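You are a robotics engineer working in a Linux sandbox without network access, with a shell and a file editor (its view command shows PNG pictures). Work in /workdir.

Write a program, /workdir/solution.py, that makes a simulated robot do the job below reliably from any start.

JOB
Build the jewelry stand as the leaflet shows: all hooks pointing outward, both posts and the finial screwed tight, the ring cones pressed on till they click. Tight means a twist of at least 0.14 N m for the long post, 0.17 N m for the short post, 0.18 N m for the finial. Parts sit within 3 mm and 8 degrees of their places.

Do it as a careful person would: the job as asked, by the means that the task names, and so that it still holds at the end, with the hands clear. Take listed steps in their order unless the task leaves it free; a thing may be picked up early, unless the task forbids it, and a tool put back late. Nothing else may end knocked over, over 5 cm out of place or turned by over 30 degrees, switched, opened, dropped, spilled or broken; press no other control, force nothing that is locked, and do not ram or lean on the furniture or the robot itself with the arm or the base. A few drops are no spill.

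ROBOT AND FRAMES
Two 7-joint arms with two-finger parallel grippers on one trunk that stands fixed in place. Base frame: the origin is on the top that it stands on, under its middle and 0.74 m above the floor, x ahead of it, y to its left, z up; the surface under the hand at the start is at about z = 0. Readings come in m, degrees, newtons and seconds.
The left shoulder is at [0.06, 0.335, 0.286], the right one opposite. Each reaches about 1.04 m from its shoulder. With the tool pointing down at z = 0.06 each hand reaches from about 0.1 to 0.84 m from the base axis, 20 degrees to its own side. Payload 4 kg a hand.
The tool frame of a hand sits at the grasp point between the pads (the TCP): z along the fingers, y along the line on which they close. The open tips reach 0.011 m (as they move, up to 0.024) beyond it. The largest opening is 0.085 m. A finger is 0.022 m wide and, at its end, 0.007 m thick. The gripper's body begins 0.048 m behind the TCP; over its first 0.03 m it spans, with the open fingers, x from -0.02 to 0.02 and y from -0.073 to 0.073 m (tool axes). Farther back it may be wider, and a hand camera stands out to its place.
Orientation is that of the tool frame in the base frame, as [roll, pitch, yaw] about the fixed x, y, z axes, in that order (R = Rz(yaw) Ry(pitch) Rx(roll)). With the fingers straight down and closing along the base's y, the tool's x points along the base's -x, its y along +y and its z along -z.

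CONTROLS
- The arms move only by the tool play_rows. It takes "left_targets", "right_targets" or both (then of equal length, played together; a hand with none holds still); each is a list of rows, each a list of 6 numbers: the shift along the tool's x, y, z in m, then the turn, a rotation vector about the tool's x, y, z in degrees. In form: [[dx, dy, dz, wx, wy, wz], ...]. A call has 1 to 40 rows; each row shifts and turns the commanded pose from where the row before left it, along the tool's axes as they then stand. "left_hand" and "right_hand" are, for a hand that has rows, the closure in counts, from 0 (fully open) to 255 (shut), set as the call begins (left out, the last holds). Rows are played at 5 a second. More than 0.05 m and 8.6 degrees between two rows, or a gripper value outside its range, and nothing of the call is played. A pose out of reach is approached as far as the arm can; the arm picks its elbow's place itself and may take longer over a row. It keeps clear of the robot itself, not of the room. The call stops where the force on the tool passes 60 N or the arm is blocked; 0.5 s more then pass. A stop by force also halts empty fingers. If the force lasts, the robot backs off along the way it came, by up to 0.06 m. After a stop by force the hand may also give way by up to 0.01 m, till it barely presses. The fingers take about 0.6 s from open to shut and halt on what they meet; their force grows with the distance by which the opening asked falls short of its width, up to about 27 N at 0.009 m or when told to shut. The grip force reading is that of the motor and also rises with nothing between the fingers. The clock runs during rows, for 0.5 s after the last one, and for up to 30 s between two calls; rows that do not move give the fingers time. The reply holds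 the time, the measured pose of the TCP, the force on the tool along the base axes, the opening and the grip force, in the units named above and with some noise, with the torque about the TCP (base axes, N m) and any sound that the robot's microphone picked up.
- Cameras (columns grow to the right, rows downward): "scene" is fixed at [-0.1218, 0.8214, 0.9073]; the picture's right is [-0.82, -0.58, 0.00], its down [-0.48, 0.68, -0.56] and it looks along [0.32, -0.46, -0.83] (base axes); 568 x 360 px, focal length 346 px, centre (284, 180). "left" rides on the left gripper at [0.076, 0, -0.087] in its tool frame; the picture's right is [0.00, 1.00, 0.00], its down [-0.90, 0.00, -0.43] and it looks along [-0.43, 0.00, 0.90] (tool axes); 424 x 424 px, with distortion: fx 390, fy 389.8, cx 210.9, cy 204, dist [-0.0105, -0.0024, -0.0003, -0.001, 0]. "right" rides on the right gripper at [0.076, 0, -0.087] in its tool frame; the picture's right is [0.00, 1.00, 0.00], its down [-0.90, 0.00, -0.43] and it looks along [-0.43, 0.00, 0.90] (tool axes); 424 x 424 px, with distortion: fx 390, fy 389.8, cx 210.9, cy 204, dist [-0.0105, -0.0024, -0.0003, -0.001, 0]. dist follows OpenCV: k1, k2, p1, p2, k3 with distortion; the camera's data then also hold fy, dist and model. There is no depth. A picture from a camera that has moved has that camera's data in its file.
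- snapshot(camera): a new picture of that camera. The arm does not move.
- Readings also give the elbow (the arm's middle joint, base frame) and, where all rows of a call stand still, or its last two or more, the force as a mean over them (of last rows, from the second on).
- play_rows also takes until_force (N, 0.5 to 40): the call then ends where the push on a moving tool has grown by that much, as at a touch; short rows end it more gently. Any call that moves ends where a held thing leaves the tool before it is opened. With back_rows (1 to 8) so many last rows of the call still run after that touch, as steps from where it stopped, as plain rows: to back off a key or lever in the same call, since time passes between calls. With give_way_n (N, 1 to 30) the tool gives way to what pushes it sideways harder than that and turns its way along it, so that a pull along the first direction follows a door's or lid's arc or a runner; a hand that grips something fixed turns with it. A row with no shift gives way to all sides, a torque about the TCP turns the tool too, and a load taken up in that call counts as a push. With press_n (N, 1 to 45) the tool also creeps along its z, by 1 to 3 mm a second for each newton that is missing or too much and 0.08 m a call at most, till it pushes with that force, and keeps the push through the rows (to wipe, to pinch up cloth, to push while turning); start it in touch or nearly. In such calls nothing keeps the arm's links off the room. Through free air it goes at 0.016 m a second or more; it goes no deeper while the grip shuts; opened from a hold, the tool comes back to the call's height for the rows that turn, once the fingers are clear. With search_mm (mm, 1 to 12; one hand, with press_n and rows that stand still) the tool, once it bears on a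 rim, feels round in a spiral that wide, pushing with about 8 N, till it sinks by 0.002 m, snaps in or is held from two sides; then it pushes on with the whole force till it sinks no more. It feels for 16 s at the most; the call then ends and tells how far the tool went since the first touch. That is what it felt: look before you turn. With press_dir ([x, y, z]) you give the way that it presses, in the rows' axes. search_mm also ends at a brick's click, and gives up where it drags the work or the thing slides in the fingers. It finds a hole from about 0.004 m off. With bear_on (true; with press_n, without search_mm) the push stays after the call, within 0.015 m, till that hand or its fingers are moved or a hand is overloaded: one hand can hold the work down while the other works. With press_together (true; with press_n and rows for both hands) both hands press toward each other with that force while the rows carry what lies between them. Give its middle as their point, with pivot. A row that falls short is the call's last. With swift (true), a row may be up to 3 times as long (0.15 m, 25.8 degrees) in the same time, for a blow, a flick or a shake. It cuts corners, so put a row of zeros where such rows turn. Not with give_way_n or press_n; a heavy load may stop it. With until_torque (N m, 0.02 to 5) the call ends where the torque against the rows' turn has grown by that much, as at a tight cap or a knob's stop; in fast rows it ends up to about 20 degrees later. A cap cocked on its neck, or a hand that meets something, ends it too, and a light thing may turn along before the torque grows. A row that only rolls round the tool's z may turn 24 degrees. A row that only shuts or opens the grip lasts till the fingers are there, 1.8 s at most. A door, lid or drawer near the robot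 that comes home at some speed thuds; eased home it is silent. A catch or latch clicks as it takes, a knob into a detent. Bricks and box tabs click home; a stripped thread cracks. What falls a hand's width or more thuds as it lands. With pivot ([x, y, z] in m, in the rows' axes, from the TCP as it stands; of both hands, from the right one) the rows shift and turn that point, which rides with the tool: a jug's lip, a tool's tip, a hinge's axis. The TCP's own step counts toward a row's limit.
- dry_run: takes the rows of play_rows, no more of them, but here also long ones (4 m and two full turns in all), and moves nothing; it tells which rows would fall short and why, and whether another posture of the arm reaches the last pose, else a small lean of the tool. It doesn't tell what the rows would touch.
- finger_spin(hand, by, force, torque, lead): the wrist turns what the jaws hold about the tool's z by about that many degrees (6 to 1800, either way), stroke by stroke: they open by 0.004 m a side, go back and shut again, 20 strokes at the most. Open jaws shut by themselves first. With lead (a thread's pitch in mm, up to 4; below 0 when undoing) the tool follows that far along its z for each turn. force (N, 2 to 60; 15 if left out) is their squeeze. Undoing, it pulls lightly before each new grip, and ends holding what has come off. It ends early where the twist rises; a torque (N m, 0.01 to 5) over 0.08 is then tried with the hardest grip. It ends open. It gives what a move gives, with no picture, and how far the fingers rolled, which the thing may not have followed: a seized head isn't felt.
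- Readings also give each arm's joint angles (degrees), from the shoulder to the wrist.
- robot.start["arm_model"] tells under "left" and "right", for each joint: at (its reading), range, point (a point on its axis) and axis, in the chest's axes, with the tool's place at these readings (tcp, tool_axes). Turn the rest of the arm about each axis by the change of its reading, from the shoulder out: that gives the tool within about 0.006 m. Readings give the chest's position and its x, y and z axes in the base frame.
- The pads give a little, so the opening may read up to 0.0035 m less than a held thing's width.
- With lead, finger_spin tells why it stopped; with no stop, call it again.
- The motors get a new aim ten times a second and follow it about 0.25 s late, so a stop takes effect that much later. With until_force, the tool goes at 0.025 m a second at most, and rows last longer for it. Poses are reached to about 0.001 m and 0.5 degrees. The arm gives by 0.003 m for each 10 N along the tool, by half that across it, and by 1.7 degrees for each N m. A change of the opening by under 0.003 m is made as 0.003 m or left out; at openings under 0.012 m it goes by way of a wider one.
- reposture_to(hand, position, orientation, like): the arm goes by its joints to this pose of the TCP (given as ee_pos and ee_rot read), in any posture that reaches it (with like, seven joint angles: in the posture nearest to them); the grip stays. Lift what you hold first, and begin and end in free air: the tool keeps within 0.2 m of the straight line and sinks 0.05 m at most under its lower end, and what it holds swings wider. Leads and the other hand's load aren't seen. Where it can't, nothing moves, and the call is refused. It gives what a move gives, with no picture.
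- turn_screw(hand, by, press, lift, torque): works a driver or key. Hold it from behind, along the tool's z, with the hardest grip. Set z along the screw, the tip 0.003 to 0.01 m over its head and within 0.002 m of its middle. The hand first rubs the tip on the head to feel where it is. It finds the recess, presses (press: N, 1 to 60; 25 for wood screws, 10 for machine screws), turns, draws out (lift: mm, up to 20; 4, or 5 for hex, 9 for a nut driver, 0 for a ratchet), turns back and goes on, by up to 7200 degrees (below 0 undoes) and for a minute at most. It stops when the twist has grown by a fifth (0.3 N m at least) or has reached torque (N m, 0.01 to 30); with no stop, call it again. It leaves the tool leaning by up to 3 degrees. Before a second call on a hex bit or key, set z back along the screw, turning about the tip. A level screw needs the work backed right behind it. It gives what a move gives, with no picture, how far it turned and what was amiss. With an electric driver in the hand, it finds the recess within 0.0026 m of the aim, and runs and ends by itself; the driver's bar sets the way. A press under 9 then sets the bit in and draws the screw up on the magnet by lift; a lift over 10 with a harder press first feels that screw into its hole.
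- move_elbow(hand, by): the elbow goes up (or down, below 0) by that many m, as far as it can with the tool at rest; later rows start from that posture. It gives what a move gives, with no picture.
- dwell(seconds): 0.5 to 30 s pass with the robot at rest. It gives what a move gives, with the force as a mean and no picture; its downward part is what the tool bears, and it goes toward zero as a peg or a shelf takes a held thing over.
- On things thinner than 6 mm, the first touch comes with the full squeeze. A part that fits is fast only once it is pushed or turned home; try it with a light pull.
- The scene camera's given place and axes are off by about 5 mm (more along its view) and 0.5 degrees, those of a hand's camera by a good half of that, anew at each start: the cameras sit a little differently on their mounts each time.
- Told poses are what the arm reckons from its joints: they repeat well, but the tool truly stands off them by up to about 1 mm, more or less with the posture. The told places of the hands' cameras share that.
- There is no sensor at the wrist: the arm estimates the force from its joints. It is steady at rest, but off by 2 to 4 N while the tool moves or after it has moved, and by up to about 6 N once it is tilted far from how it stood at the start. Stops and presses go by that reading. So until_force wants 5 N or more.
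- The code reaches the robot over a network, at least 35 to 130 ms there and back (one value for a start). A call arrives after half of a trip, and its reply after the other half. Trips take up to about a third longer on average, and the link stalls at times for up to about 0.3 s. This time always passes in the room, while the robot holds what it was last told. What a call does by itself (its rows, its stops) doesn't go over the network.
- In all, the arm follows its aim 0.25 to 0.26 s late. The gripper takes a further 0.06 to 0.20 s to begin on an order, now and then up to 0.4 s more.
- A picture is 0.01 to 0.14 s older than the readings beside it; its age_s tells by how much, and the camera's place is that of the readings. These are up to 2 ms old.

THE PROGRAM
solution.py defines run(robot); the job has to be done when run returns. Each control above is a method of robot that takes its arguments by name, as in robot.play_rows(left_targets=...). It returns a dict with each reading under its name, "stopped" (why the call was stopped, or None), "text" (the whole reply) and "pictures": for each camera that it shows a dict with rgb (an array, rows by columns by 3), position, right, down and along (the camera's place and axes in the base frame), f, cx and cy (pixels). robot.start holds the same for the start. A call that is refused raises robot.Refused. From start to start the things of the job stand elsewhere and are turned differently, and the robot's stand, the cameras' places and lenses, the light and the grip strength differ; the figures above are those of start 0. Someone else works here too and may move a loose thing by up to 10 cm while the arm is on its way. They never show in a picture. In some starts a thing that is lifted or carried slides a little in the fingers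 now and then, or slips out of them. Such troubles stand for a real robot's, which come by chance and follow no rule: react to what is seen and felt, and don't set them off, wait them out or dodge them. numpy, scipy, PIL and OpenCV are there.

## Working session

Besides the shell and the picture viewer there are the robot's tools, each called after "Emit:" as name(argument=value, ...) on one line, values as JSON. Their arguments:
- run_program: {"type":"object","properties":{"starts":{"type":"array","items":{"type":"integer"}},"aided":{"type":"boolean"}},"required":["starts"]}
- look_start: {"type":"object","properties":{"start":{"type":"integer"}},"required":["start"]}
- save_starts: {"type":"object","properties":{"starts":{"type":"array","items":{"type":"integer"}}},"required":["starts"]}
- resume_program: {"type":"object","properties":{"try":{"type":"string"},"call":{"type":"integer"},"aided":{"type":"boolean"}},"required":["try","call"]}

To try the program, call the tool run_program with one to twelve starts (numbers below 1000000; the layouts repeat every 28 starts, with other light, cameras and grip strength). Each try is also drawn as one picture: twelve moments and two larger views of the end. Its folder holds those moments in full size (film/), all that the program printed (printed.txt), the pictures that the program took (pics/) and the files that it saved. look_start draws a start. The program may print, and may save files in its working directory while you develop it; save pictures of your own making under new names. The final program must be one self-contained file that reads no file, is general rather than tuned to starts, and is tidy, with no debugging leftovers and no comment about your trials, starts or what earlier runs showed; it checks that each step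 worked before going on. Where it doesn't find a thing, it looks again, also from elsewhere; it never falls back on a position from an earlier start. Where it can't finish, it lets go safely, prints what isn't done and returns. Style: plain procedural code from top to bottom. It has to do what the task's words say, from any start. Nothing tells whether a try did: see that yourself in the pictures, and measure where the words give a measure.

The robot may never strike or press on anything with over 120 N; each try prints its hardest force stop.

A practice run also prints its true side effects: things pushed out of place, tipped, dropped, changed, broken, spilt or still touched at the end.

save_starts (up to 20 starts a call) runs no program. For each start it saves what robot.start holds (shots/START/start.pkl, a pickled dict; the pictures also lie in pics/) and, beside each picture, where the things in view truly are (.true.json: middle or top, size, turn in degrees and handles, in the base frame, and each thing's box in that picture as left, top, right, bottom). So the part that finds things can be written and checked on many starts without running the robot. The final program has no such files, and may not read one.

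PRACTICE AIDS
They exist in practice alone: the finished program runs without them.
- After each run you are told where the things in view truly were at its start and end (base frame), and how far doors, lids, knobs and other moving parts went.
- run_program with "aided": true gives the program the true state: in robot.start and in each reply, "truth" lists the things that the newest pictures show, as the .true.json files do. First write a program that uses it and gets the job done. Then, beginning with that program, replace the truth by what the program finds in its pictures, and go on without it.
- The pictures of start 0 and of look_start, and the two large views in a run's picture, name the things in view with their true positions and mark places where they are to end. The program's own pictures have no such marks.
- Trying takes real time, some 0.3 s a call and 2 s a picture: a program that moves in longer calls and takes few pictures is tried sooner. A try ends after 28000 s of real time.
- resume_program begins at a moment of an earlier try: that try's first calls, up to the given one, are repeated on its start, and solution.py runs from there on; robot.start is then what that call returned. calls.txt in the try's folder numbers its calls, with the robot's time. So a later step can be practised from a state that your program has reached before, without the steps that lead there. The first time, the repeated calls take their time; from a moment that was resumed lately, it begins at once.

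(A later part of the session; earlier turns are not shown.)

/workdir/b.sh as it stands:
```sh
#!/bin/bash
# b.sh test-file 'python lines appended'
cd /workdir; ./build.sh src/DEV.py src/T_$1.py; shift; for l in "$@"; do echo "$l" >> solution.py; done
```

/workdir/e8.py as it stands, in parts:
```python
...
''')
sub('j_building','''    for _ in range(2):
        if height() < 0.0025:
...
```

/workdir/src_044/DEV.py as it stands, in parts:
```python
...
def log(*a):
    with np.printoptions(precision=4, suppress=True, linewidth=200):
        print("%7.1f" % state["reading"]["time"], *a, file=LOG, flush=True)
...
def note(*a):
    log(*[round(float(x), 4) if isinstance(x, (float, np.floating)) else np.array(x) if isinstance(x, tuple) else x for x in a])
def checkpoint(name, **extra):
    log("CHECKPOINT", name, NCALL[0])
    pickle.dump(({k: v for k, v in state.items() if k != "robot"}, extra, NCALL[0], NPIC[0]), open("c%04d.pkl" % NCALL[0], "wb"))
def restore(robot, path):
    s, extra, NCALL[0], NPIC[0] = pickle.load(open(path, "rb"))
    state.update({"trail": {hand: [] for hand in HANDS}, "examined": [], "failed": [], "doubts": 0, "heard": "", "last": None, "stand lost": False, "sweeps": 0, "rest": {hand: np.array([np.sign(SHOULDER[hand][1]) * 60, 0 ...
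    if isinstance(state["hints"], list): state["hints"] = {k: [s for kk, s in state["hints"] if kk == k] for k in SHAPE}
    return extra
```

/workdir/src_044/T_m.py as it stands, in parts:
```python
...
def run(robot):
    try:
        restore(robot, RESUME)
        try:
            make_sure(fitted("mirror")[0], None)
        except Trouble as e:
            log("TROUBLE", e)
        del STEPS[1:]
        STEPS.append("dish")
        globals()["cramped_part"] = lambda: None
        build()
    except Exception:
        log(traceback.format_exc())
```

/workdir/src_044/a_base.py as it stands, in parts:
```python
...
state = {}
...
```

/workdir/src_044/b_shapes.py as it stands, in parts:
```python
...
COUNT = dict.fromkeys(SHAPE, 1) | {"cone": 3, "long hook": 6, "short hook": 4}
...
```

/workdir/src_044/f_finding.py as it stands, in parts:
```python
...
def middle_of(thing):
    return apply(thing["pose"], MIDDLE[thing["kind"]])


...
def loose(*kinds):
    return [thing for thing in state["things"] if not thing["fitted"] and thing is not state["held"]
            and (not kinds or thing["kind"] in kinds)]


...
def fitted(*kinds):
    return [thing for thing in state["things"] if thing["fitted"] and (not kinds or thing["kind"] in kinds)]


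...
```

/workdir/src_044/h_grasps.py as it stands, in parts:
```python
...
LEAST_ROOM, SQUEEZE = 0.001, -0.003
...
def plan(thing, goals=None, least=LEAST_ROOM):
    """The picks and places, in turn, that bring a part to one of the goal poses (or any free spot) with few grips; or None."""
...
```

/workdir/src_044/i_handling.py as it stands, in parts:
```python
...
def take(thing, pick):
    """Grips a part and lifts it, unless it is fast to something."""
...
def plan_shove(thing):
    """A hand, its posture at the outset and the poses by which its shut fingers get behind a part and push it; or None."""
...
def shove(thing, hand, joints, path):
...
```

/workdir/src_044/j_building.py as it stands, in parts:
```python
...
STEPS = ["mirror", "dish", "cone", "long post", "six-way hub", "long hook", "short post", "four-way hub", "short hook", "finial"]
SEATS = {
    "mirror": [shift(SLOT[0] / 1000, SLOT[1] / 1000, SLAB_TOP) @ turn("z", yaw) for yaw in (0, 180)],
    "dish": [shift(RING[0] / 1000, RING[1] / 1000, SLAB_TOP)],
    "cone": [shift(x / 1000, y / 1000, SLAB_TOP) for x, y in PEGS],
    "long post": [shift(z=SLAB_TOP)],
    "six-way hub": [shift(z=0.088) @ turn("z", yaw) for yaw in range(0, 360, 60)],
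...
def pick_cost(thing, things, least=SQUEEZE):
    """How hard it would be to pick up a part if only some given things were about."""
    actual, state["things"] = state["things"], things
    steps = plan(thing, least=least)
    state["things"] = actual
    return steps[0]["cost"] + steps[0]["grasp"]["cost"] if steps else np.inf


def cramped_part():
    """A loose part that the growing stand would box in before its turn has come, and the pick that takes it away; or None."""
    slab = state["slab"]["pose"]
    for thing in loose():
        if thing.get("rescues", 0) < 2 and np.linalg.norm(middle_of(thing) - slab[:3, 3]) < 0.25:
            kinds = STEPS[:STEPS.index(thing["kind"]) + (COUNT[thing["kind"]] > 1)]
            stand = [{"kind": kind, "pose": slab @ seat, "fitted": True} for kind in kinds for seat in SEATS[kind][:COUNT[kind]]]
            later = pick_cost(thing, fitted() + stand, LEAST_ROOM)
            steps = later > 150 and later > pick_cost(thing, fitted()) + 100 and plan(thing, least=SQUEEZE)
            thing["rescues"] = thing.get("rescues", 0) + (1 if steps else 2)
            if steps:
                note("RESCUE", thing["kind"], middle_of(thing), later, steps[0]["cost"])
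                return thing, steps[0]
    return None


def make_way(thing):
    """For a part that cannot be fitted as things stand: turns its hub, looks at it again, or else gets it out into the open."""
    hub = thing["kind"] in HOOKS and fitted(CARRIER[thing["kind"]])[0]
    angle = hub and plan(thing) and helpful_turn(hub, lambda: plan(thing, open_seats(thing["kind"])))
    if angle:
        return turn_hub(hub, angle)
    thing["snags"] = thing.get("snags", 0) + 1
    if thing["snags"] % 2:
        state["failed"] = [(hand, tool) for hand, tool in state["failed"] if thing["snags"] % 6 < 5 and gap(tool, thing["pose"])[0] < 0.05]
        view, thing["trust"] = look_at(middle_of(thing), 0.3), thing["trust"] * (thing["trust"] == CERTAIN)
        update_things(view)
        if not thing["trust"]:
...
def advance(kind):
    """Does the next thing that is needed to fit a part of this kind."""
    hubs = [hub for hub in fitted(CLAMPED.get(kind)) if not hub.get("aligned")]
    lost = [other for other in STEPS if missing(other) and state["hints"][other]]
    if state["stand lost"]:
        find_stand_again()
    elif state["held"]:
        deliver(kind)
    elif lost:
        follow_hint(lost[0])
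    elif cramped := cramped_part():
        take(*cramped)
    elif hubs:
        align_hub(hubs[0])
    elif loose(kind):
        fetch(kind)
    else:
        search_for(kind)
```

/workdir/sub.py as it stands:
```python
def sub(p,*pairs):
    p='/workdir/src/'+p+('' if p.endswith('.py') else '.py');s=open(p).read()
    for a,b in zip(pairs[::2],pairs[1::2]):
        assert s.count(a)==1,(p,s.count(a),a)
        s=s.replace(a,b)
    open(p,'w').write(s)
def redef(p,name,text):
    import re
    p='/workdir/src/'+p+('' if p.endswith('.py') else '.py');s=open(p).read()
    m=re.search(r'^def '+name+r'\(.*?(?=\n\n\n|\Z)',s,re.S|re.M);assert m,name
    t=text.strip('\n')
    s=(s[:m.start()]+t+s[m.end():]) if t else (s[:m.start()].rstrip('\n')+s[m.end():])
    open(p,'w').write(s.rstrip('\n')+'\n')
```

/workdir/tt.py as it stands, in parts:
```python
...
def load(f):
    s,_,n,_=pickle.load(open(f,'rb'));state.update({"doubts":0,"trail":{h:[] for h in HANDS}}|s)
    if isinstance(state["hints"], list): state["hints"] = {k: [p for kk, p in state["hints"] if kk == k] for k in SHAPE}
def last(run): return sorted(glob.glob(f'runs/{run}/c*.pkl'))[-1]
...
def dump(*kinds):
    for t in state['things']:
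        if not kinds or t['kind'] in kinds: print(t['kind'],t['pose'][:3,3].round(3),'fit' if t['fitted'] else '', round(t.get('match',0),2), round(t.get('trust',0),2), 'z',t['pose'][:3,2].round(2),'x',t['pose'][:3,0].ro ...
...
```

```bash
cd /workdir && cat src/f_finding.py src/g_survey.py
```

```text
# ---------------------------------------------------------------- finding things

CERTAIN = 9


def middle_of(thing):
    return apply(thing["pose"], MIDDLE[thing["kind"]])


def is_upright(pose):
    return pose[2, 2] > 0.97


def loose(*kinds):
    return [thing for thing in state["things"] if not thing["fitted"] and thing is not state["held"]
            and (not kinds or thing["kind"] in kinds)]


def known(kind):
    return sum(thing["kind"] == kind for thing in state["things"])


def missing(kind):
    return known(kind) < COUNT[kind]


def fitted(*kinds):
    return [thing for thing in state["things"] if thing["fitted"] and (not kinds or thing["kind"] in kinds)]


def solids_of(things):
    return [solid for thing in things for solid in placed(FITTINGS if thing["kind"] == "slab" else SHAPE[thing["kind"]], thing["pose"])]


def usable_pixels(view, covers):
    """The pixels that the fingers, what they hold and some other things leave free."""
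    return view["free"] & ~cv2.dilate(silhouette(view, solids_of(covers + [state["held"]] * bool(state["held"]))), disc(5))


def best_overlays(view, evidence, pixel, rests, floor, scale):
    """Slides the outlines of some kinds and resting poses over the evidence round a pixel, and gives their poses, the best first."""
    small = cv2.resize(evidence, None, fx=scale, fy=scale, interpolation=cv2.INTER_AREA)
    rows, columns = np.nonzero(small > 0.1)
    spot, padded, overlays = back_project(view, pixel, floor + 0.01)[0], np.pad(small, 200), []
    for kind, rest in rests if len(rows) else ():
        period, tries = PERIOD[kind] if is_upright(rest) else 360, []
        for yaw in [0] if kind in ROUND and is_upright(rest) else range(0, period, 15 if period == 360 else 8):
            pose = shift(spot[0], spot[1], floor) @ turn("z", yaw) @ rest
            flats = [(project(view, solid) + 0.5) * scale - 0.5 for solid in placed(SHAPE[kind], pose)]
            low, high = np.floor(np.vstack(flats).min(0)).astype(int), np.ceil(np.vstack(flats).max(0)).astype(int)
            size = np.minimum(high - low + 1, 200)
            corner = np.array([columns.min(), rows.min()]) - size * 2 // 3
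            end = np.array([columns.max(), rows.max()]) + size * 2 // 3 + 2
            window = padded[corner[1] + 200:end[1] + 200, corner[0] + 200:end[0] + 200]
            template = paint([flat - low for flat in flats], size[::-1]).astype(np.float32)
            _, gain, _, at = cv2.minMaxLoc(cv2.matchTemplate(window, template, cv2.TM_CCORR))
            middle = apply(pose, MIDDLE[kind])
            moved = back_project(view, project(view, middle[None]) + (corner + at - low) / scale, middle[2])[0]
            tries.append((gain, kind, shift(*(moved - middle)) @ pose))
        overlays += sorted(tries, key=lambda overlay: -overlay[0])[:2]
    return [(kind, pose) for _, kind, pose in sorted(overlays, key=lambda overlay: -overlay[0])]


def fit_loose(kind, pose, play, *seen):
    """Fits a part to some views, each with its usable pixels: by colour, and metal also by sharp edges, as it mirrors what is round it."""
    pose, match, shown = fit([(view, COLOUR[kind], SHAPE[kind], free) for view, free in seen], pose, play)
    if COLOUR[kind] != "metal":
        return pose, match, shown
    crisp, sharpness, _ = fit([(view, "sharp", SHAPE[kind], free) for view, free in seen], pose, play, reaches=(5, 3, 2))
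    if kind == "short hook":
        return crisp, max(sharpness - 0.05, (match + sharpness) / 2), shown
    return pose, (match + sharpness) / 2, shown


def right_metal(view, kind, mask):
    """Whether some pixels have the colour of a part's metal: silver for short hooks, or else brass, unless it glares."""
    brass = (view["brass"] * mask).sum() / max(1, (view["metal"] * mask).sum())
    glare = (mask * (view["light"] > 1.9)).sum() > 0.2 * mask.sum()
    return COLOUR[kind] != "metal" or (brass < 0.5 if kind == "short hook" else brass > 0.25 or glare)


def judge(view, kind, pose, free, evidence):
    """Fits a resting part to a view and tells how well it explains what is there."""
    pose, match, shown = fit_loose(kind, pose, (6, 6, 0.2, 0.2, 0.2, 10), (view, free))
    mask = silhouette(view, placed(SHAPE[kind], pose))
    ring = cv2.dilate(mask, disc(8)) & ~mask & view["free"]
    ray = view["eye"][:3, 3] - pose[:3, 3]
    distance = np.linalg.norm(ray)
    end_on = kind in ROUND and kind != "dish" and abs(ray @ pose[:3, 2]) > 0.965 * distance
    match *= 1 if right_metal(view, kind, mask) else 0.4
    return {"kind": kind, "pose": pose, "fitted": False, "match": match, "shown": shown, "mask": mask,
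            "gain": (evidence * mask).sum(), "green": ((view["table"] + view["wood"]) * ring).sum() / max(1, ring.sum()),
            "trust": match * shown / (0.3 + distance) / (1 + end_on)}


def search(view, colour, free):
    """The parts of one colour that a view shows lying about. What only looks a little like one is noted in the view."""
    found, wanted = [], [kind for kind in SHAPE if COLOUR[kind] == colour and (kind == "slab" or len(fitted(kind)) < COUNT[kind])]
    left = (view[colour] > 0.4).astype(np.uint8) & free
    if colour != "marble":
        left &= cv2.dilate(bare_table(view), disc(30)) | view["slab"]
    count, labels = cv2.connectedComponents(cv2.dilate(left, disc(3)))
    for label in range(1, count):
        blob = left & (labels == label)
        while blob.any():
            pixel = np.argwhere(blob).mean(0)[::-1]
            spot = back_project(view, pixel, 0.01)[0]
            distance = np.linalg.norm(spot - view["eye"][:3, 3])
            area = blob.sum() * (1000 * distance / view["lens"][0, 0]) ** 2
            kinds = [kind for kind in wanted if area > LEAST_AREA[kind]]
            if not kinds or distance > 0.9 or inside(spot[None], state["edges"])[0] < 0:
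                break
            on_slab = colour != "marble" and (np.abs(apply(inverse(state["slab"]["pose"]), spot)[:2]) < [0.145, 0.065]).all()
            evidence = (np.where(left & ~cv2.dilate(blob, disc(2)), 0.3, view[colour]) - 0.3).astype(np.float32) * free
            evidence = np.where(cv2.dilate(blob, disc(4)), evidence, np.minimum(evidence, 0))
            scale = min(1, distance / 0.45) / (5 if colour == "marble" else 1)
            overlays = best_overlays(view, evidence, pixel, [(kind, rest) for kind in kinds for rest in RESTS[kind]], SLAB_TOP * on_slab, scale)
            judged = [judge(view, kind, pose, free, evidence) for kind, pose in overlays[:8]]
            best = max(judged, key=lambda thing: thing["gain"] * (0.3 + thing["match"]), default=None)
            if best is None or best["gain"] <= 0:
                break
            if best["match"] > 0.55 and best["shown"] > 0.45 and (on_slab or best["green"] > 0.3):
                found.append({key: best[key] for key in ("kind", "pose", "fitted", "match", "shown", "trust")})
            elif on_slab or best["green"] > 0.3:
                view["oddities"] += [(best["match"], kind, middle_of(best)) for kind in kinds if right_metal(view, kind, blob)]
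            blob &= ~cv2.dilate(best["mask"], disc(3))
            free = free & ~best["mask"]
    return found


def find_slab(views):
    """The slab's pose; its fittings tell which way round it lies."""
    best = (0.5, None)
    for view in views:
        for thing in search(view, "marble", view["free"]):
            for yaw in (0, 180):
                sights = [(view, "marble", SHAPE["slab"], view["free"]), (view, "brass", FITTINGS, view["free"])]
                pose = fit(sights, thing["pose"] @ turn("z", yaw), (6, 6, 0.2, 0.2, 0.2, 5))[0]
                _, match, shown = fit([(view, "sharp", FITTINGS, view["free"])], pose, (1, 1, 0.2, 0.2, 0.2, 0.5), reaches=(2,))
                best = max(best, (match * min(1, 0.4 + shown * thing["shown"]), pose), key=lambda option: option[0])
    return best[1]


def same_place(one, other):
    """Whether two findings are of the same part."""
    distance = np.linalg.norm(middle_of(one)[:2] - middle_of(other)[:2])
    if distance > 0.07 or COLOUR[one["kind"]] != COLOUR[other["kind"]]:
        return False
    first, second = [apply(thing["pose"], SKIN[thing["kind"]])[:, :2] for thing in (one, other)]
    return distance < 0.013 or any((cKDTree(a).query(b)[0] < 0.002).mean() > 0.4 for a, b in ((first, second), (second, first)))


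def update_things(view):
    """Brings the list of loose parts up to date with a view."""
    for thing in loose():
        pixels = project(view, apply(thing["pose"], SKIN[thing["kind"]]))
        empty = np.maximum(view["table"] + view["wood"], view["slab"] * (thing["kind"] != "short hook") * (1 - view[COLOUR[thing["kind"]]]))
        if pick_pixels(empty * view["free"], pixels).mean() > 0.7:
            forget(thing)
    free, found = usable_pixels(view, fitted()), []
    for colour in ("teal", "pink", "metal"):
        found += search(view, colour, free)
        free = free & ~cv2.dilate(silhouette(view, solids_of(found)), disc(2))
    for new in found:
        beside = [other["kind"] for other in found if other["kind"] != new["kind"] and same_place(other, new)]
        old = sorted([thing for thing in loose() if thing["kind"] not in beside and same_place(thing, new)], key=lambda thing: -thing["trust"])
        if not old:
            state["things"].append(new)
        elif new["trust"] > 0.85 * old[0]["trust"]:
            old[0].update(new)
            for thing in old[1:]:
                forget(thing)
    map_clutter(view)


def forget(thing):
    """Strikes a part off the list and notes its last place, to look there if it is missed; first of all if it has been in hand."""
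    state["things"] = [other for other in state["things"] if other is not thing]
    hints = state["hints"][thing["kind"]]
    hints.insert(0 if "grip" in thing else len(hints), middle_of(thing) * [1, 1, 0])


# ---------------------------------------------------------------- surveying the table

def begin(robot):
    """Sets up what is known at the outset, and gives the first views."""
    state.update({
        "robot": robot, "reading": robot.start, "heard": "", "held": None, "parked": set(),
        "rest": {hand: rest_posture(hand, 60, 0) for hand in HANDS}, "trail": {hand: [] for hand in HANDS},
        "table tint": {}, "mount": {}, "mount error": {}, "lens": {},
        "table": FEET.data, "leaflet": np.zeros((0, 3)), "clutter": np.zeros(len(FINE_GRID), bool),
        "things": [], "slab": None, "stand lost": False, "last": None,
        "eyes": [], "examined": [], "failed": [], "hints": {kind: [] for kind in SHAPE}, "doubts": 0, "sweeps": 0,
    })
    views = [make_view("scene", robot.start["pictures"]["scene"])]
    for hand in HANDS:
        state["mount"][hand] = inverse(tool_pose(hand)) @ told_eye(robot.start["pictures"][hand])
        views.append(make_view(hand, robot.start["pictures"][hand], opening(hand)))
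        state["lens"][hand] = views[-1]["lens"]
    for view in views:
        widen_table(view)
    return views


def expected_view(hand, tool):
    return {"eye": tool @ state["mount"][hand], "lens": state["lens"][hand]}


def well_shown(view, points):
    pixels = project(view, points) - view["lens"][:2, 2]
    return (np.abs(pixels).max(1) < 165) & ((pixels[:, 1] < 50) | (np.abs(pixels[:, 0]) < 100))


def lookouts(attempt):
    """High postures all round a shoulder, from which the camera sees the table near it and far from it."""
    return [np.array([swing + 5 * attempt, lean + 6 * attempt, 0, bend - 6 * attempt, 0, 180 - lean - bend - tilt, 0])
            for swing in range(-135, 136, 15) for lean, bend, tilt in ((-28, 108, 12), (-22, 108, 36), (5, 78, 36))]


def sweep_table(earlier, attempt):
    """Takes pictures from above until they cover the table within reach; what was hidden gets a second picture."""
    cells, need, views = WITHIN_REACH, np.ones(len(WITHIN_REACH)), []
    for hand in HANDS:
        use(hand)
        open_jaws(hand)
        options, shape = lookouts(attempt), hand_shape(OPEN)
        while True:
            wanted = need * (inside(cells, state["edges"]) > 0.03) * (cells[:, 1] > -0.03 if hand == "left" else 1)
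            points = with_other_arm(obstacles(), hand)
            gains = [wanted[well_shown(expected_view(hand, arm_chain(hand, joints)[2]), cells)].sum()
                     * (posture_clearance(hand, joints, shape, points) > 0.02) for joints in options]
            if max(gains) < 30:
                break
            best = options.pop(np.argmax([gain / (150 + effort(hand, joints)) for gain, joints in zip(gains, options)]))
            try:
                travel(hand, best)
            except Trouble:
                continue
            views.append(look(hand))
            widen_table(views[-1])
            hidden = (pick_pixels(views[-1]["pale"], project(views[-1], cells)) > 0) & (need == 1)
            need = np.where(well_shown(views[-1], cells), 0.5 * hidden, need)
        if hand not in state["mount error"]:
            calibrate(hand, earlier + views)
    return views


def look_at(spot, distance, hands=HANDS, row=-0.05, along=(0, 0, 0)):
    """Takes a picture of a spot from a side that has not been used lately, or as nearly as it can along an axis.

    The row tells where in the picture the spot shall lie."""
    hands, options = [state["held"]["hand"]] if state["held"] else hands, []
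    for hand in hands:
        aim = apply(state["mount"][hand], [0, row * distance, distance])
        for yaw in range(0, 360, 20):
            for lean in (0, 12, -12, 24, -30):
                tool = shift(*spot) @ turn("z", yaw) @ turn("y", 180 + lean) @ shift(*-aim)
                eye = apply(tool, state["mount"][hand][:3, 3])
                stale = sum(np.linalg.norm(eye - earlier) < 0.4 * distance for earlier in state["eyes"][-6:])
                cost = 4 * abs(lean - 40 * max(row, 0)) + 300 * stale - 1000 * abs((eye - spot) @ along) / distance
                options += [(cost + effort(hand, joints), hand, joints, eye) for joints in postures(hand, tool)]
    points = {hand: with_other_arm(obstacles(), hand) for hand in hands}
    for _, hand, joints, eye in sorted(options, key=lambda option: option[0]):
        high = points[hand][points[hand][:, 2] > spot[2] + 0.06]
        blocked = (cKDTree(np.linspace(spot, eye, 20)).query(high[:, :3])[0] < high[:, 3] + 0.015).any()
        if not blocked and posture_clearance(hand, joints, OPEN_HAND, points[hand]) > 0.02:
            use(hand)
            travel(hand, joints)
            if not state["held"]:
                open_jaws(hand)
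            state["eyes"].append(eye)
            return look(hand)
    raise Trouble("there is no place to look from")


def examine(kind, spot):
    """Looks from two sides for a part that may lie askew or on something."""
    others = [thing for thing in state["things"] if thing["fitted"] or np.linalg.norm(middle_of(thing) - spot) > 0.025]
    seen = [(view, usable_pixels(view, others)) for view in [look_at(spot, 0.28) for _ in range(2)]]
    around = placed([lathe((0, 75), (40, 75))], shift(*spot[:2]))
    near, far = [(view[COLOUR[kind]] * silhouette(view, around) - 0.3).astype(np.float32) * free for view, free in seen]
    attitudes = [turn("y", pitch) @ turn("x", roll) for pitch in (0, 30, -30, 65, -65) for roll in range(0, 360, 45)]
    if kind in ROUND:
        attitudes = [turn("y", pitch) for pitch in range(0, 181, 15)]
    rests, view, fits = RESTS[kind] + [resting(kind, attitude) for attitude in attitudes], seen[0][0], []
    for _, pose in best_overlays(view, near, project(view, spot[None])[0], [(kind, rest) for rest in rests], 0, 0.6)[:16]:
        ray = view["eye"][:3, 3] - apply(pose, MIDDLE[kind])
        lifted = [shift(*ray * height / ray[2]) @ pose for height in np.arange(-0.008, 0.04, 0.004)]
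        pose = max(lifted, key=lambda option: (far * silhouette(seen[1][0], placed(SHAPE[kind], option))).sum())
        fits.append(fit_loose(kind, pose, (4, 4, 4, 10, 10, 10), *seen))
    pose, match, _ = max(fits, key=lambda result: result[1] * (result[2] > 0.5), default=(None, 0, 0))
    note("EXAMINED", kind, match, pose if pose is None else pose[:3, 2:].ravel())
    if match > 0.6 and right_metal(view, kind, silhouette(view, placed(SHAPE[kind], pose))):
        found = {"kind": kind, "pose": pose, "fitted": False, "match": match, "trust": CERTAIN}
        state["things"] = [thing for thing in state["things"] if thing["fitted"] or not same_place(thing, found)] + [found]


def calibrate(hand, views):
    """Finds out how a camera truly sits, from the outline of its own fingers against bare table."""
    cells = grid(0.02, 0)
    bare = sum(pick_pixels(bare_table(view), project(view, cells)) for view in views) > 0
    reach = np.linalg.norm(cells[:, :2] - SHOULDER[hand][:2], axis=1)
    room = cKDTree(cells[~bare]).query(cells)[0] - np.maximum(reach - 0.55, 0)
    for _ in range(3):
        spot = cells[np.argmax(room)]
        room[np.linalg.norm(cells - spot, axis=1) < 0.1] = -1
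        sights, view = [], look_at(spot, 0.42, [hand], row=0.3)
        for width in (0.05, 0.015, None):
            view["eye"] = state["mount"][hand]
            background = cv2.dilate(bare_table(view), disc(40))
            sights.append((view, "finger", pads(view["width"]), background & ~silhouette(view, finger_links(view["width"]))))
            if width:
                set_jaws(hand, width)
                view = look(hand)
        set_jaws(hand, OPEN)
        tool, match, _ = fit(sights, np.eye(4), (4, 4, 4, 0.2, 0.2, 0.2), state["mount"][hand], (20, 14, 8, 4, 3, 2))
        if match > 0.8:
            break
    state["mount error"][hand] = inverse(state["mount"][hand]) @ inverse(tool) @ state["mount"][hand]


def survey(views):
    """Finds the slab, the leaflet and the parts."""
    for attempt in range(3):
        views += sweep_table(views, attempt)
        for view in views:
            aim_view(view)
        pose = find_slab(views)
        if pose is not None:
            break
    else:
        raise Trouble("the slab is nowhere to be seen")
    state["slab"] = {"kind": "slab", "pose": pose, "fitted": True}
    state["things"].append(state["slab"])
    map_leaflet(views)
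    for view in views:
        aim_view(view)
        update_things(view)
    check_doubtful_things()


def check_doubtful_things():
    """Takes a second look at parts that were poorly seen or of which there seem to be too many."""
    for _ in range(8):
        surplus = [kind for kind in SHAPE if known(kind) > COUNT[kind]]
        doubtful = [thing for thing in loose() if thing.get("looks", 0) < 2 and (thing["trust"] < 0.6 or thing["kind"] in surplus)]
        if not doubtful:
            break
        thing = min(doubtful, key=lambda other: other["trust"])
        thing["looks"] = thing.get("looks", 0) + 1
        trust = thing["trust"]
        update_things(look_at(middle_of(thing), 0.36))
        if thing["trust"] == trust and thing["kind"] in surplus and trust < 0.6:
            forget(thing)
```

```bash
cd /workdir && cat > e9.py <<'E'
from sub import *
redef('j_building','cramped_part','''
def cramped_part():
    """A loose part that the growing stand would box in before its turn has come; or None."""
    slab = state["slab"]["pose"]
    for thing in loose(*STEPS[1:]):
        if thing.setdefault("rescues left", 3) and np.linalg.norm(middle_of(thing) - slab[:3, 3]) < 0.25:
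            kinds = STEPS[:STEPS.index(thing["kind"]) + (COUNT[thing["kind"]] > 1)]
            stand = [{"kind": kind, "pose": slab @ seat, "fitted": True} for kind in kinds for seat in SEATS[kind][:COUNT[kind]]]
            later = pick_cost(thing, fitted() + stand, LEAST_ROOM)
            if later > 150 and later >= pick_cost(thing, fitted()) + 100:
                return thing
            thing["rescues left"] = 0
    return None


def rescue(thing, due):
    """Takes a cramped part away from the stand. One that cannot be gripped is pushed away, unless its kind is due anyway."""
    thing["rescues left"] -= 1
    if steps := thing["rescues left"] and plan(thing, least=SQUEEZE):
        note("RESCUE", thing["kind"], middle_of(thing), steps[0]["cost"])
        return take(thing, steps[0])
    thing["rescues left"] = 0
    if push := thing["kind"] != due and thing["match"] > 0.7 and plan_shove(thing):
        note("SHOVE early", thing["kind"], push[2][3][:3, 2:].ravel(), push[2][-1][:3, 3])
        shove(thing, *push)
    return None
''')
sub('j_building','''        take(*cramped)''','''        rescue(cramped, kind)''')
E
python e9.py && grep -n "rescues" src/*.py && cat src/T_s.py src/T_m.py
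```

```text
src/j_building.py:280:        if thing.setdefault("rescues left", 3) and np.linalg.norm(middle_of(thing) - slab[:3, 3]) < 0.25:
src/j_building.py:286:            thing["rescues left"] = 0
src/j_building.py:292:    thing["rescues left"] -= 1
src/j_building.py:293:    if steps := thing["rescues left"] and plan(thing, least=SQUEEZE):
src/j_building.py:296:    thing["rescues left"] = 0
RESUME = None
def run(robot):
    restore(robot, RESUME)
    try:
        advance("long post")
    except Exception:
        log(traceback.format_exc())
    checkpoint("end")
RESUME = None
def run(robot):
    try:
        restore(robot, RESUME)
        try:
            make_sure(fitted("mirror")[0], None)
        except Trouble as e:
            log("TROUBLE", e)
        del STEPS[1:]
        STEPS.append("dish")
        globals()["cramped_part"] = lambda: None
        build()
    except Exception:
        log(traceback.format_exc())
```

```bash
cd /workdir && cat > src/T_s.py <<'E'
RESUME = None
def run(robot):
    restore(robot, RESUME)
    for _ in range(12):
        try:
            advance("mirror")
            if fitted("mirror") or (state["held"] and state["held"]["kind"] == "mirror"): break
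        except Trouble as e:
            log("TROUBLE", e)
        except Exception:
            log(traceback.format_exc())
            break
    checkpoint("end")
E
./b.sh s 'RESUME="/workdir/runs/044_start1172/c0109.pkl"'
```

```text
2272 solution.py
```

Emit:
resume_program(try="044_start1172", call=109, aided=true)

```text
start 1172: the program ran to its end; ended at 324 s after 14 calls; force stops 0; side effects: jt mirror is still touched; picture: runs/045_start1172/film.png
truly, at the start (base frame, m): marble slab middle [0.29, -0.35, 0.016], turned -90.0 degrees; earring dish middle [0.45, 0.056, 0.013], turned 162.0 degrees; two-sided mirror middle [0.369, -0.134, 0.041], turned -109.0 degrees; six-way hub middle [0.448, -0.661, 0.013], turned 72.0 degrees; long hook middle [0.28, -0.596, 0.005], turned -64.0 degrees; long hook middle [0.265, -0.704, 0.007], turned -65.0 degrees; long hook middle [0.091, -0.781, 0.007], turned -151.0 degrees; long hook middle [0.082, -0.49, 0.007], turned 168.0 degrees; long hook middle [0.381, -0.792, 0.007], turned -123.0 degrees; long hook middle [0.036, -0.653, 0.007], turned 174.0 degrees; short hook middle [0.364, -0.05, 0.007], turned 23.0 degrees; ring cone middle [0.421, -0.261, 0.008], turned 38.0 degrees; ring cone middle [0.165, -0.411, 0.008], turned 107.0 degrees; ring cone middle [0.133, -0.65, 0.008], turned 89.0 degrees; long post middle [0.459, -0.461, 0.054], turned -62.0 degrees; short post middle [0.406, -0.36, 0.013], turned -103.0 degrees
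truly, at the end (base frame, m): marble slab middle [0.29, -0.35, 0.016], turned -90.0 degrees; earring dish middle [0.45, 0.056, 0.013], turned 162.0 degrees; two-sided mirror middle [0.369, -0.134, 0.101], turned -109.0 degrees; six-way hub middle [0.448, -0.661, 0.013], turned 72.0 degrees; long hook middle [0.28, -0.596, 0.005], turned -64.0 degrees; long hook middle [0.265, -0.704, 0.007], turned -65.0 degrees; long hook middle [0.091, -0.781, 0.007], turned -151.0 degrees; long hook middle [0.082, -0.49, 0.007], turned 168.0 degrees; long hook middle [0.381, -0.792, 0.007], turned -123.0 degrees; long hook middle [0.036, -0.653, 0.007], turned 174.0 degrees; short hook middle [0.364, -0.05, 0.007], turned 23.0 degrees; ring cone middle [0.422, -0.262, 0.008], turned -2.0 degrees; ring cone middle [0.181, -0.562, 0.008], turned 97.0 degrees; ring cone middle [0.133, -0.65, 0.008], turned 89.0 degrees; long post middle [0.459, -0.461, 0.054], turned -62.0 degrees; short post middle [0.404, -0.533, 0.013], turned -120.0 degrees
```

```bash
cd /workdir && cut -c1-200 runs/045_start1172/log.txt; python - <<'E'
exec(open('tt.py').read())
load(last('045_start1172')); dump('finial'); print(loose('finial')[0].get('rescues left'))
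th=loose('finial')[0]; slab=state['slab']['pose']
stand = [{"kind": kind, "pose": slab @ seat, "fitted": True} for kind in STEPS[:-1] for seat in SEATS[kind][:COUNT[kind]]]
print(pick_cost(th,fitted()+stand,LEAST_ROOM),pick_cost(th,fitted()))
E
```

```text
  266.3 SHOVE early finial [-0.6124  0.165  -0.3536 -0.2958 -0.7071  0.0248] [ 0.1465 -0.4008  0.0248]
  274.9   #110 play_r l {'hand': 255} [0.154, -0.333, 0.1072] F [1.6, -1.1, -0.7] w 0.0  
  287.1   #111 repost l  [0.2137, -0.2676, 0.0811] F [0.9, -2.1, 0.0] w 0.0 3.0 
  290.8   #112 play_r l {'uforce': 7} [0.1644, -0.2956, 0.0252] F [1.7, -2.3, -1.3] w 0.0  
  295.8   #113 play_r l {'uforce': 6} [0.1463, -0.4004, 0.0247] F [1.9, -3.2, -0.5] w 0.0  
  299.5   #114 play_r l  [0.2145, -0.2678, 0.0819] F [1.3, -1.8, -0.5] w 0.0  
  303.1   #115 repost l  [0.4085, 0.3302, 0.5098] F [0.5, -1.6, 0.3] w 0.0 3.0 
  307.3   #116 repost r  [0.1765, -0.2737, 0.2644] F [-0.9, -1.4, 0.4] w 0.0852 1.0 
  307.3   #117 picture 31 right
  307.3 PLAN mirror [('r', [1], 0, 13, [0.37, -0.14]), ('r', [1], 0, 29, [0.33, -0.25])]
  314.0   #118 repost r  [0.3684, -0.1359, 0.1376] F [-0.7, -0.5, 0.7] w 0.0852 1.0 
  314.0   #119 picture 32 right
  314.0 spot mirror 0.9604 1.0 [ 0.3689 -0.1346 -0.0001]
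  317.6   #120 play_r r {'hand': 201} [0.3686, -0.1347, 0.1075] F [-0.4, -1.4, -0.2] w 0.018  
  319.7   #121 play_r r {'uforce': 10} [0.3689, -0.1345, 0.0784] F [-0.1, -2.2, 0.7] w 0.018  
  320.7   #122 play_r r {'hand': 255} [0.369, -0.1344, 0.0786] F [0.2, -2.1, 0.8] w 0.008  
  320.7 gripped 0.008 0.008 [ 0.0002  0.0004 -0.0009]
  323.6   #123 play_r r {'uforce': 14} [0.3686, -0.1345, 0.1384] F [-0.3, -0.4, 0.2] w 0.008  
  323.6 CHECKPOINT end 123
finial [ 0.123 -0.406  0.013]  0.74 1.05 z [-0.95 -0.3  -0.  ] x [ 0.  0. -1.]
0
434.91128183520993 434.91128183520993
```

```bash
cd /workdir && cat final.py && python final.py && wc solution.py && grep -nE "note\(|checkpoint|pickle|open\(|truth" solution.py; grep -n "def build" -A 18 solution.py; cp solution.py tmp/final_046.py
```

```text
# builds the final solution.py: the sources without the development calls
import glob,re,py_compile,ast
s=''.join(open(f).read() for f in sorted(glob.glob('/workdir/src/[a-z]_*.py')))
s=s.replace('''        except Blocked as trouble:
            note("travel", trouble)
''','''        except Blocked:
            continue
''').replace('note("TROUBLE", trouble)','print(f"At the {kind}: {trouble}.")')
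s=re.sub(r'^ *(if [^\n]*: )?(note|checkpoint)\([^\n]*\n','',s,flags=re.M)
assert not re.search(r'\b(note|checkpoint)\(',s)
open('/workdir/solution.py','w').write(s);py_compile.compile('/workdir/solution.py',doraise=True)
tree=ast.parse(s);loads={n.id for n in ast.walk(tree) if isinstance(n,ast.Name) and isinstance(n.ctx,ast.Load)}
for n in tree.body:
    names=[n.name] if isinstance(n,(ast.FunctionDef,ast.ClassDef)) else [m.id for m in ast.walk(n) if isinstance(m,ast.Name) and isinstance(m.ctx,ast.Store)]
    for x in names:
        if x not in loads and x!='run': print('unused',x)
    if isinstance(n,ast.FunctionDef):
        L={m.id for m in ast.walk(n) if isinstance(m,ast.Name) and isinstance(m.ctx,ast.Load)}
        S={m.id for m in ast.walk(n) if isinstance(m,ast.Name) and isinstance(m.ctx,ast.Store)}
        if S-L-{'_'}: print('unused local',n.name,S-L-{'_'})
import builtins
defined={m.id for m in ast.walk(tree) if isinstance(m,ast.Name) and isinstance(m.ctx,ast.Store)}|{m.arg for m in ast.walk(tree) if isinstance(m,ast.arg)}|{m.name for m in ast.walk(tree) if isinstance(m,(ast.FunctionDef,ast.ClassDef,ast.ExceptHandler))}|{(a.asname or a.name) for m in ast.walk(tree) if isinstance(m,(ast.Import,ast.ImportFrom)) for a in m.names}
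print('undefined',loads-defined-set(dir(builtins)),len(s.split('\n')),'lines; longest',max(map(len,s.split('\n'))))
undefined set() 2182 lines; longest 159
  2181  13726 109124 solution.py
2138:def build():
2139-    """Works through the leaflet's steps in their order, and gives up at one that takes too many tries."""
2140-    tries = dict.fromkeys(STEPS, 0)
2141-    while True:
2142-        kind = (unfinished() or STEPS[-1:])[0]
2143-        tries[kind] += 1
2144-        if tries[kind] > 50 + 15 * COUNT[kind]:
2145-            raise Trouble(f"no way was found to fit the {kind}")
2146-        try:
2147-            if not unfinished():
2148-                return inspect_stand()
2149-            advance(kind)
2150-        except Trouble as trouble:
2151-            print(f"At the {kind}: {trouble}.")
2152-            tries[kind] += 3
2153-
2154-
2155-def leave():
2156-    """Sets down what is still held and takes both hands away from the stand."""
```

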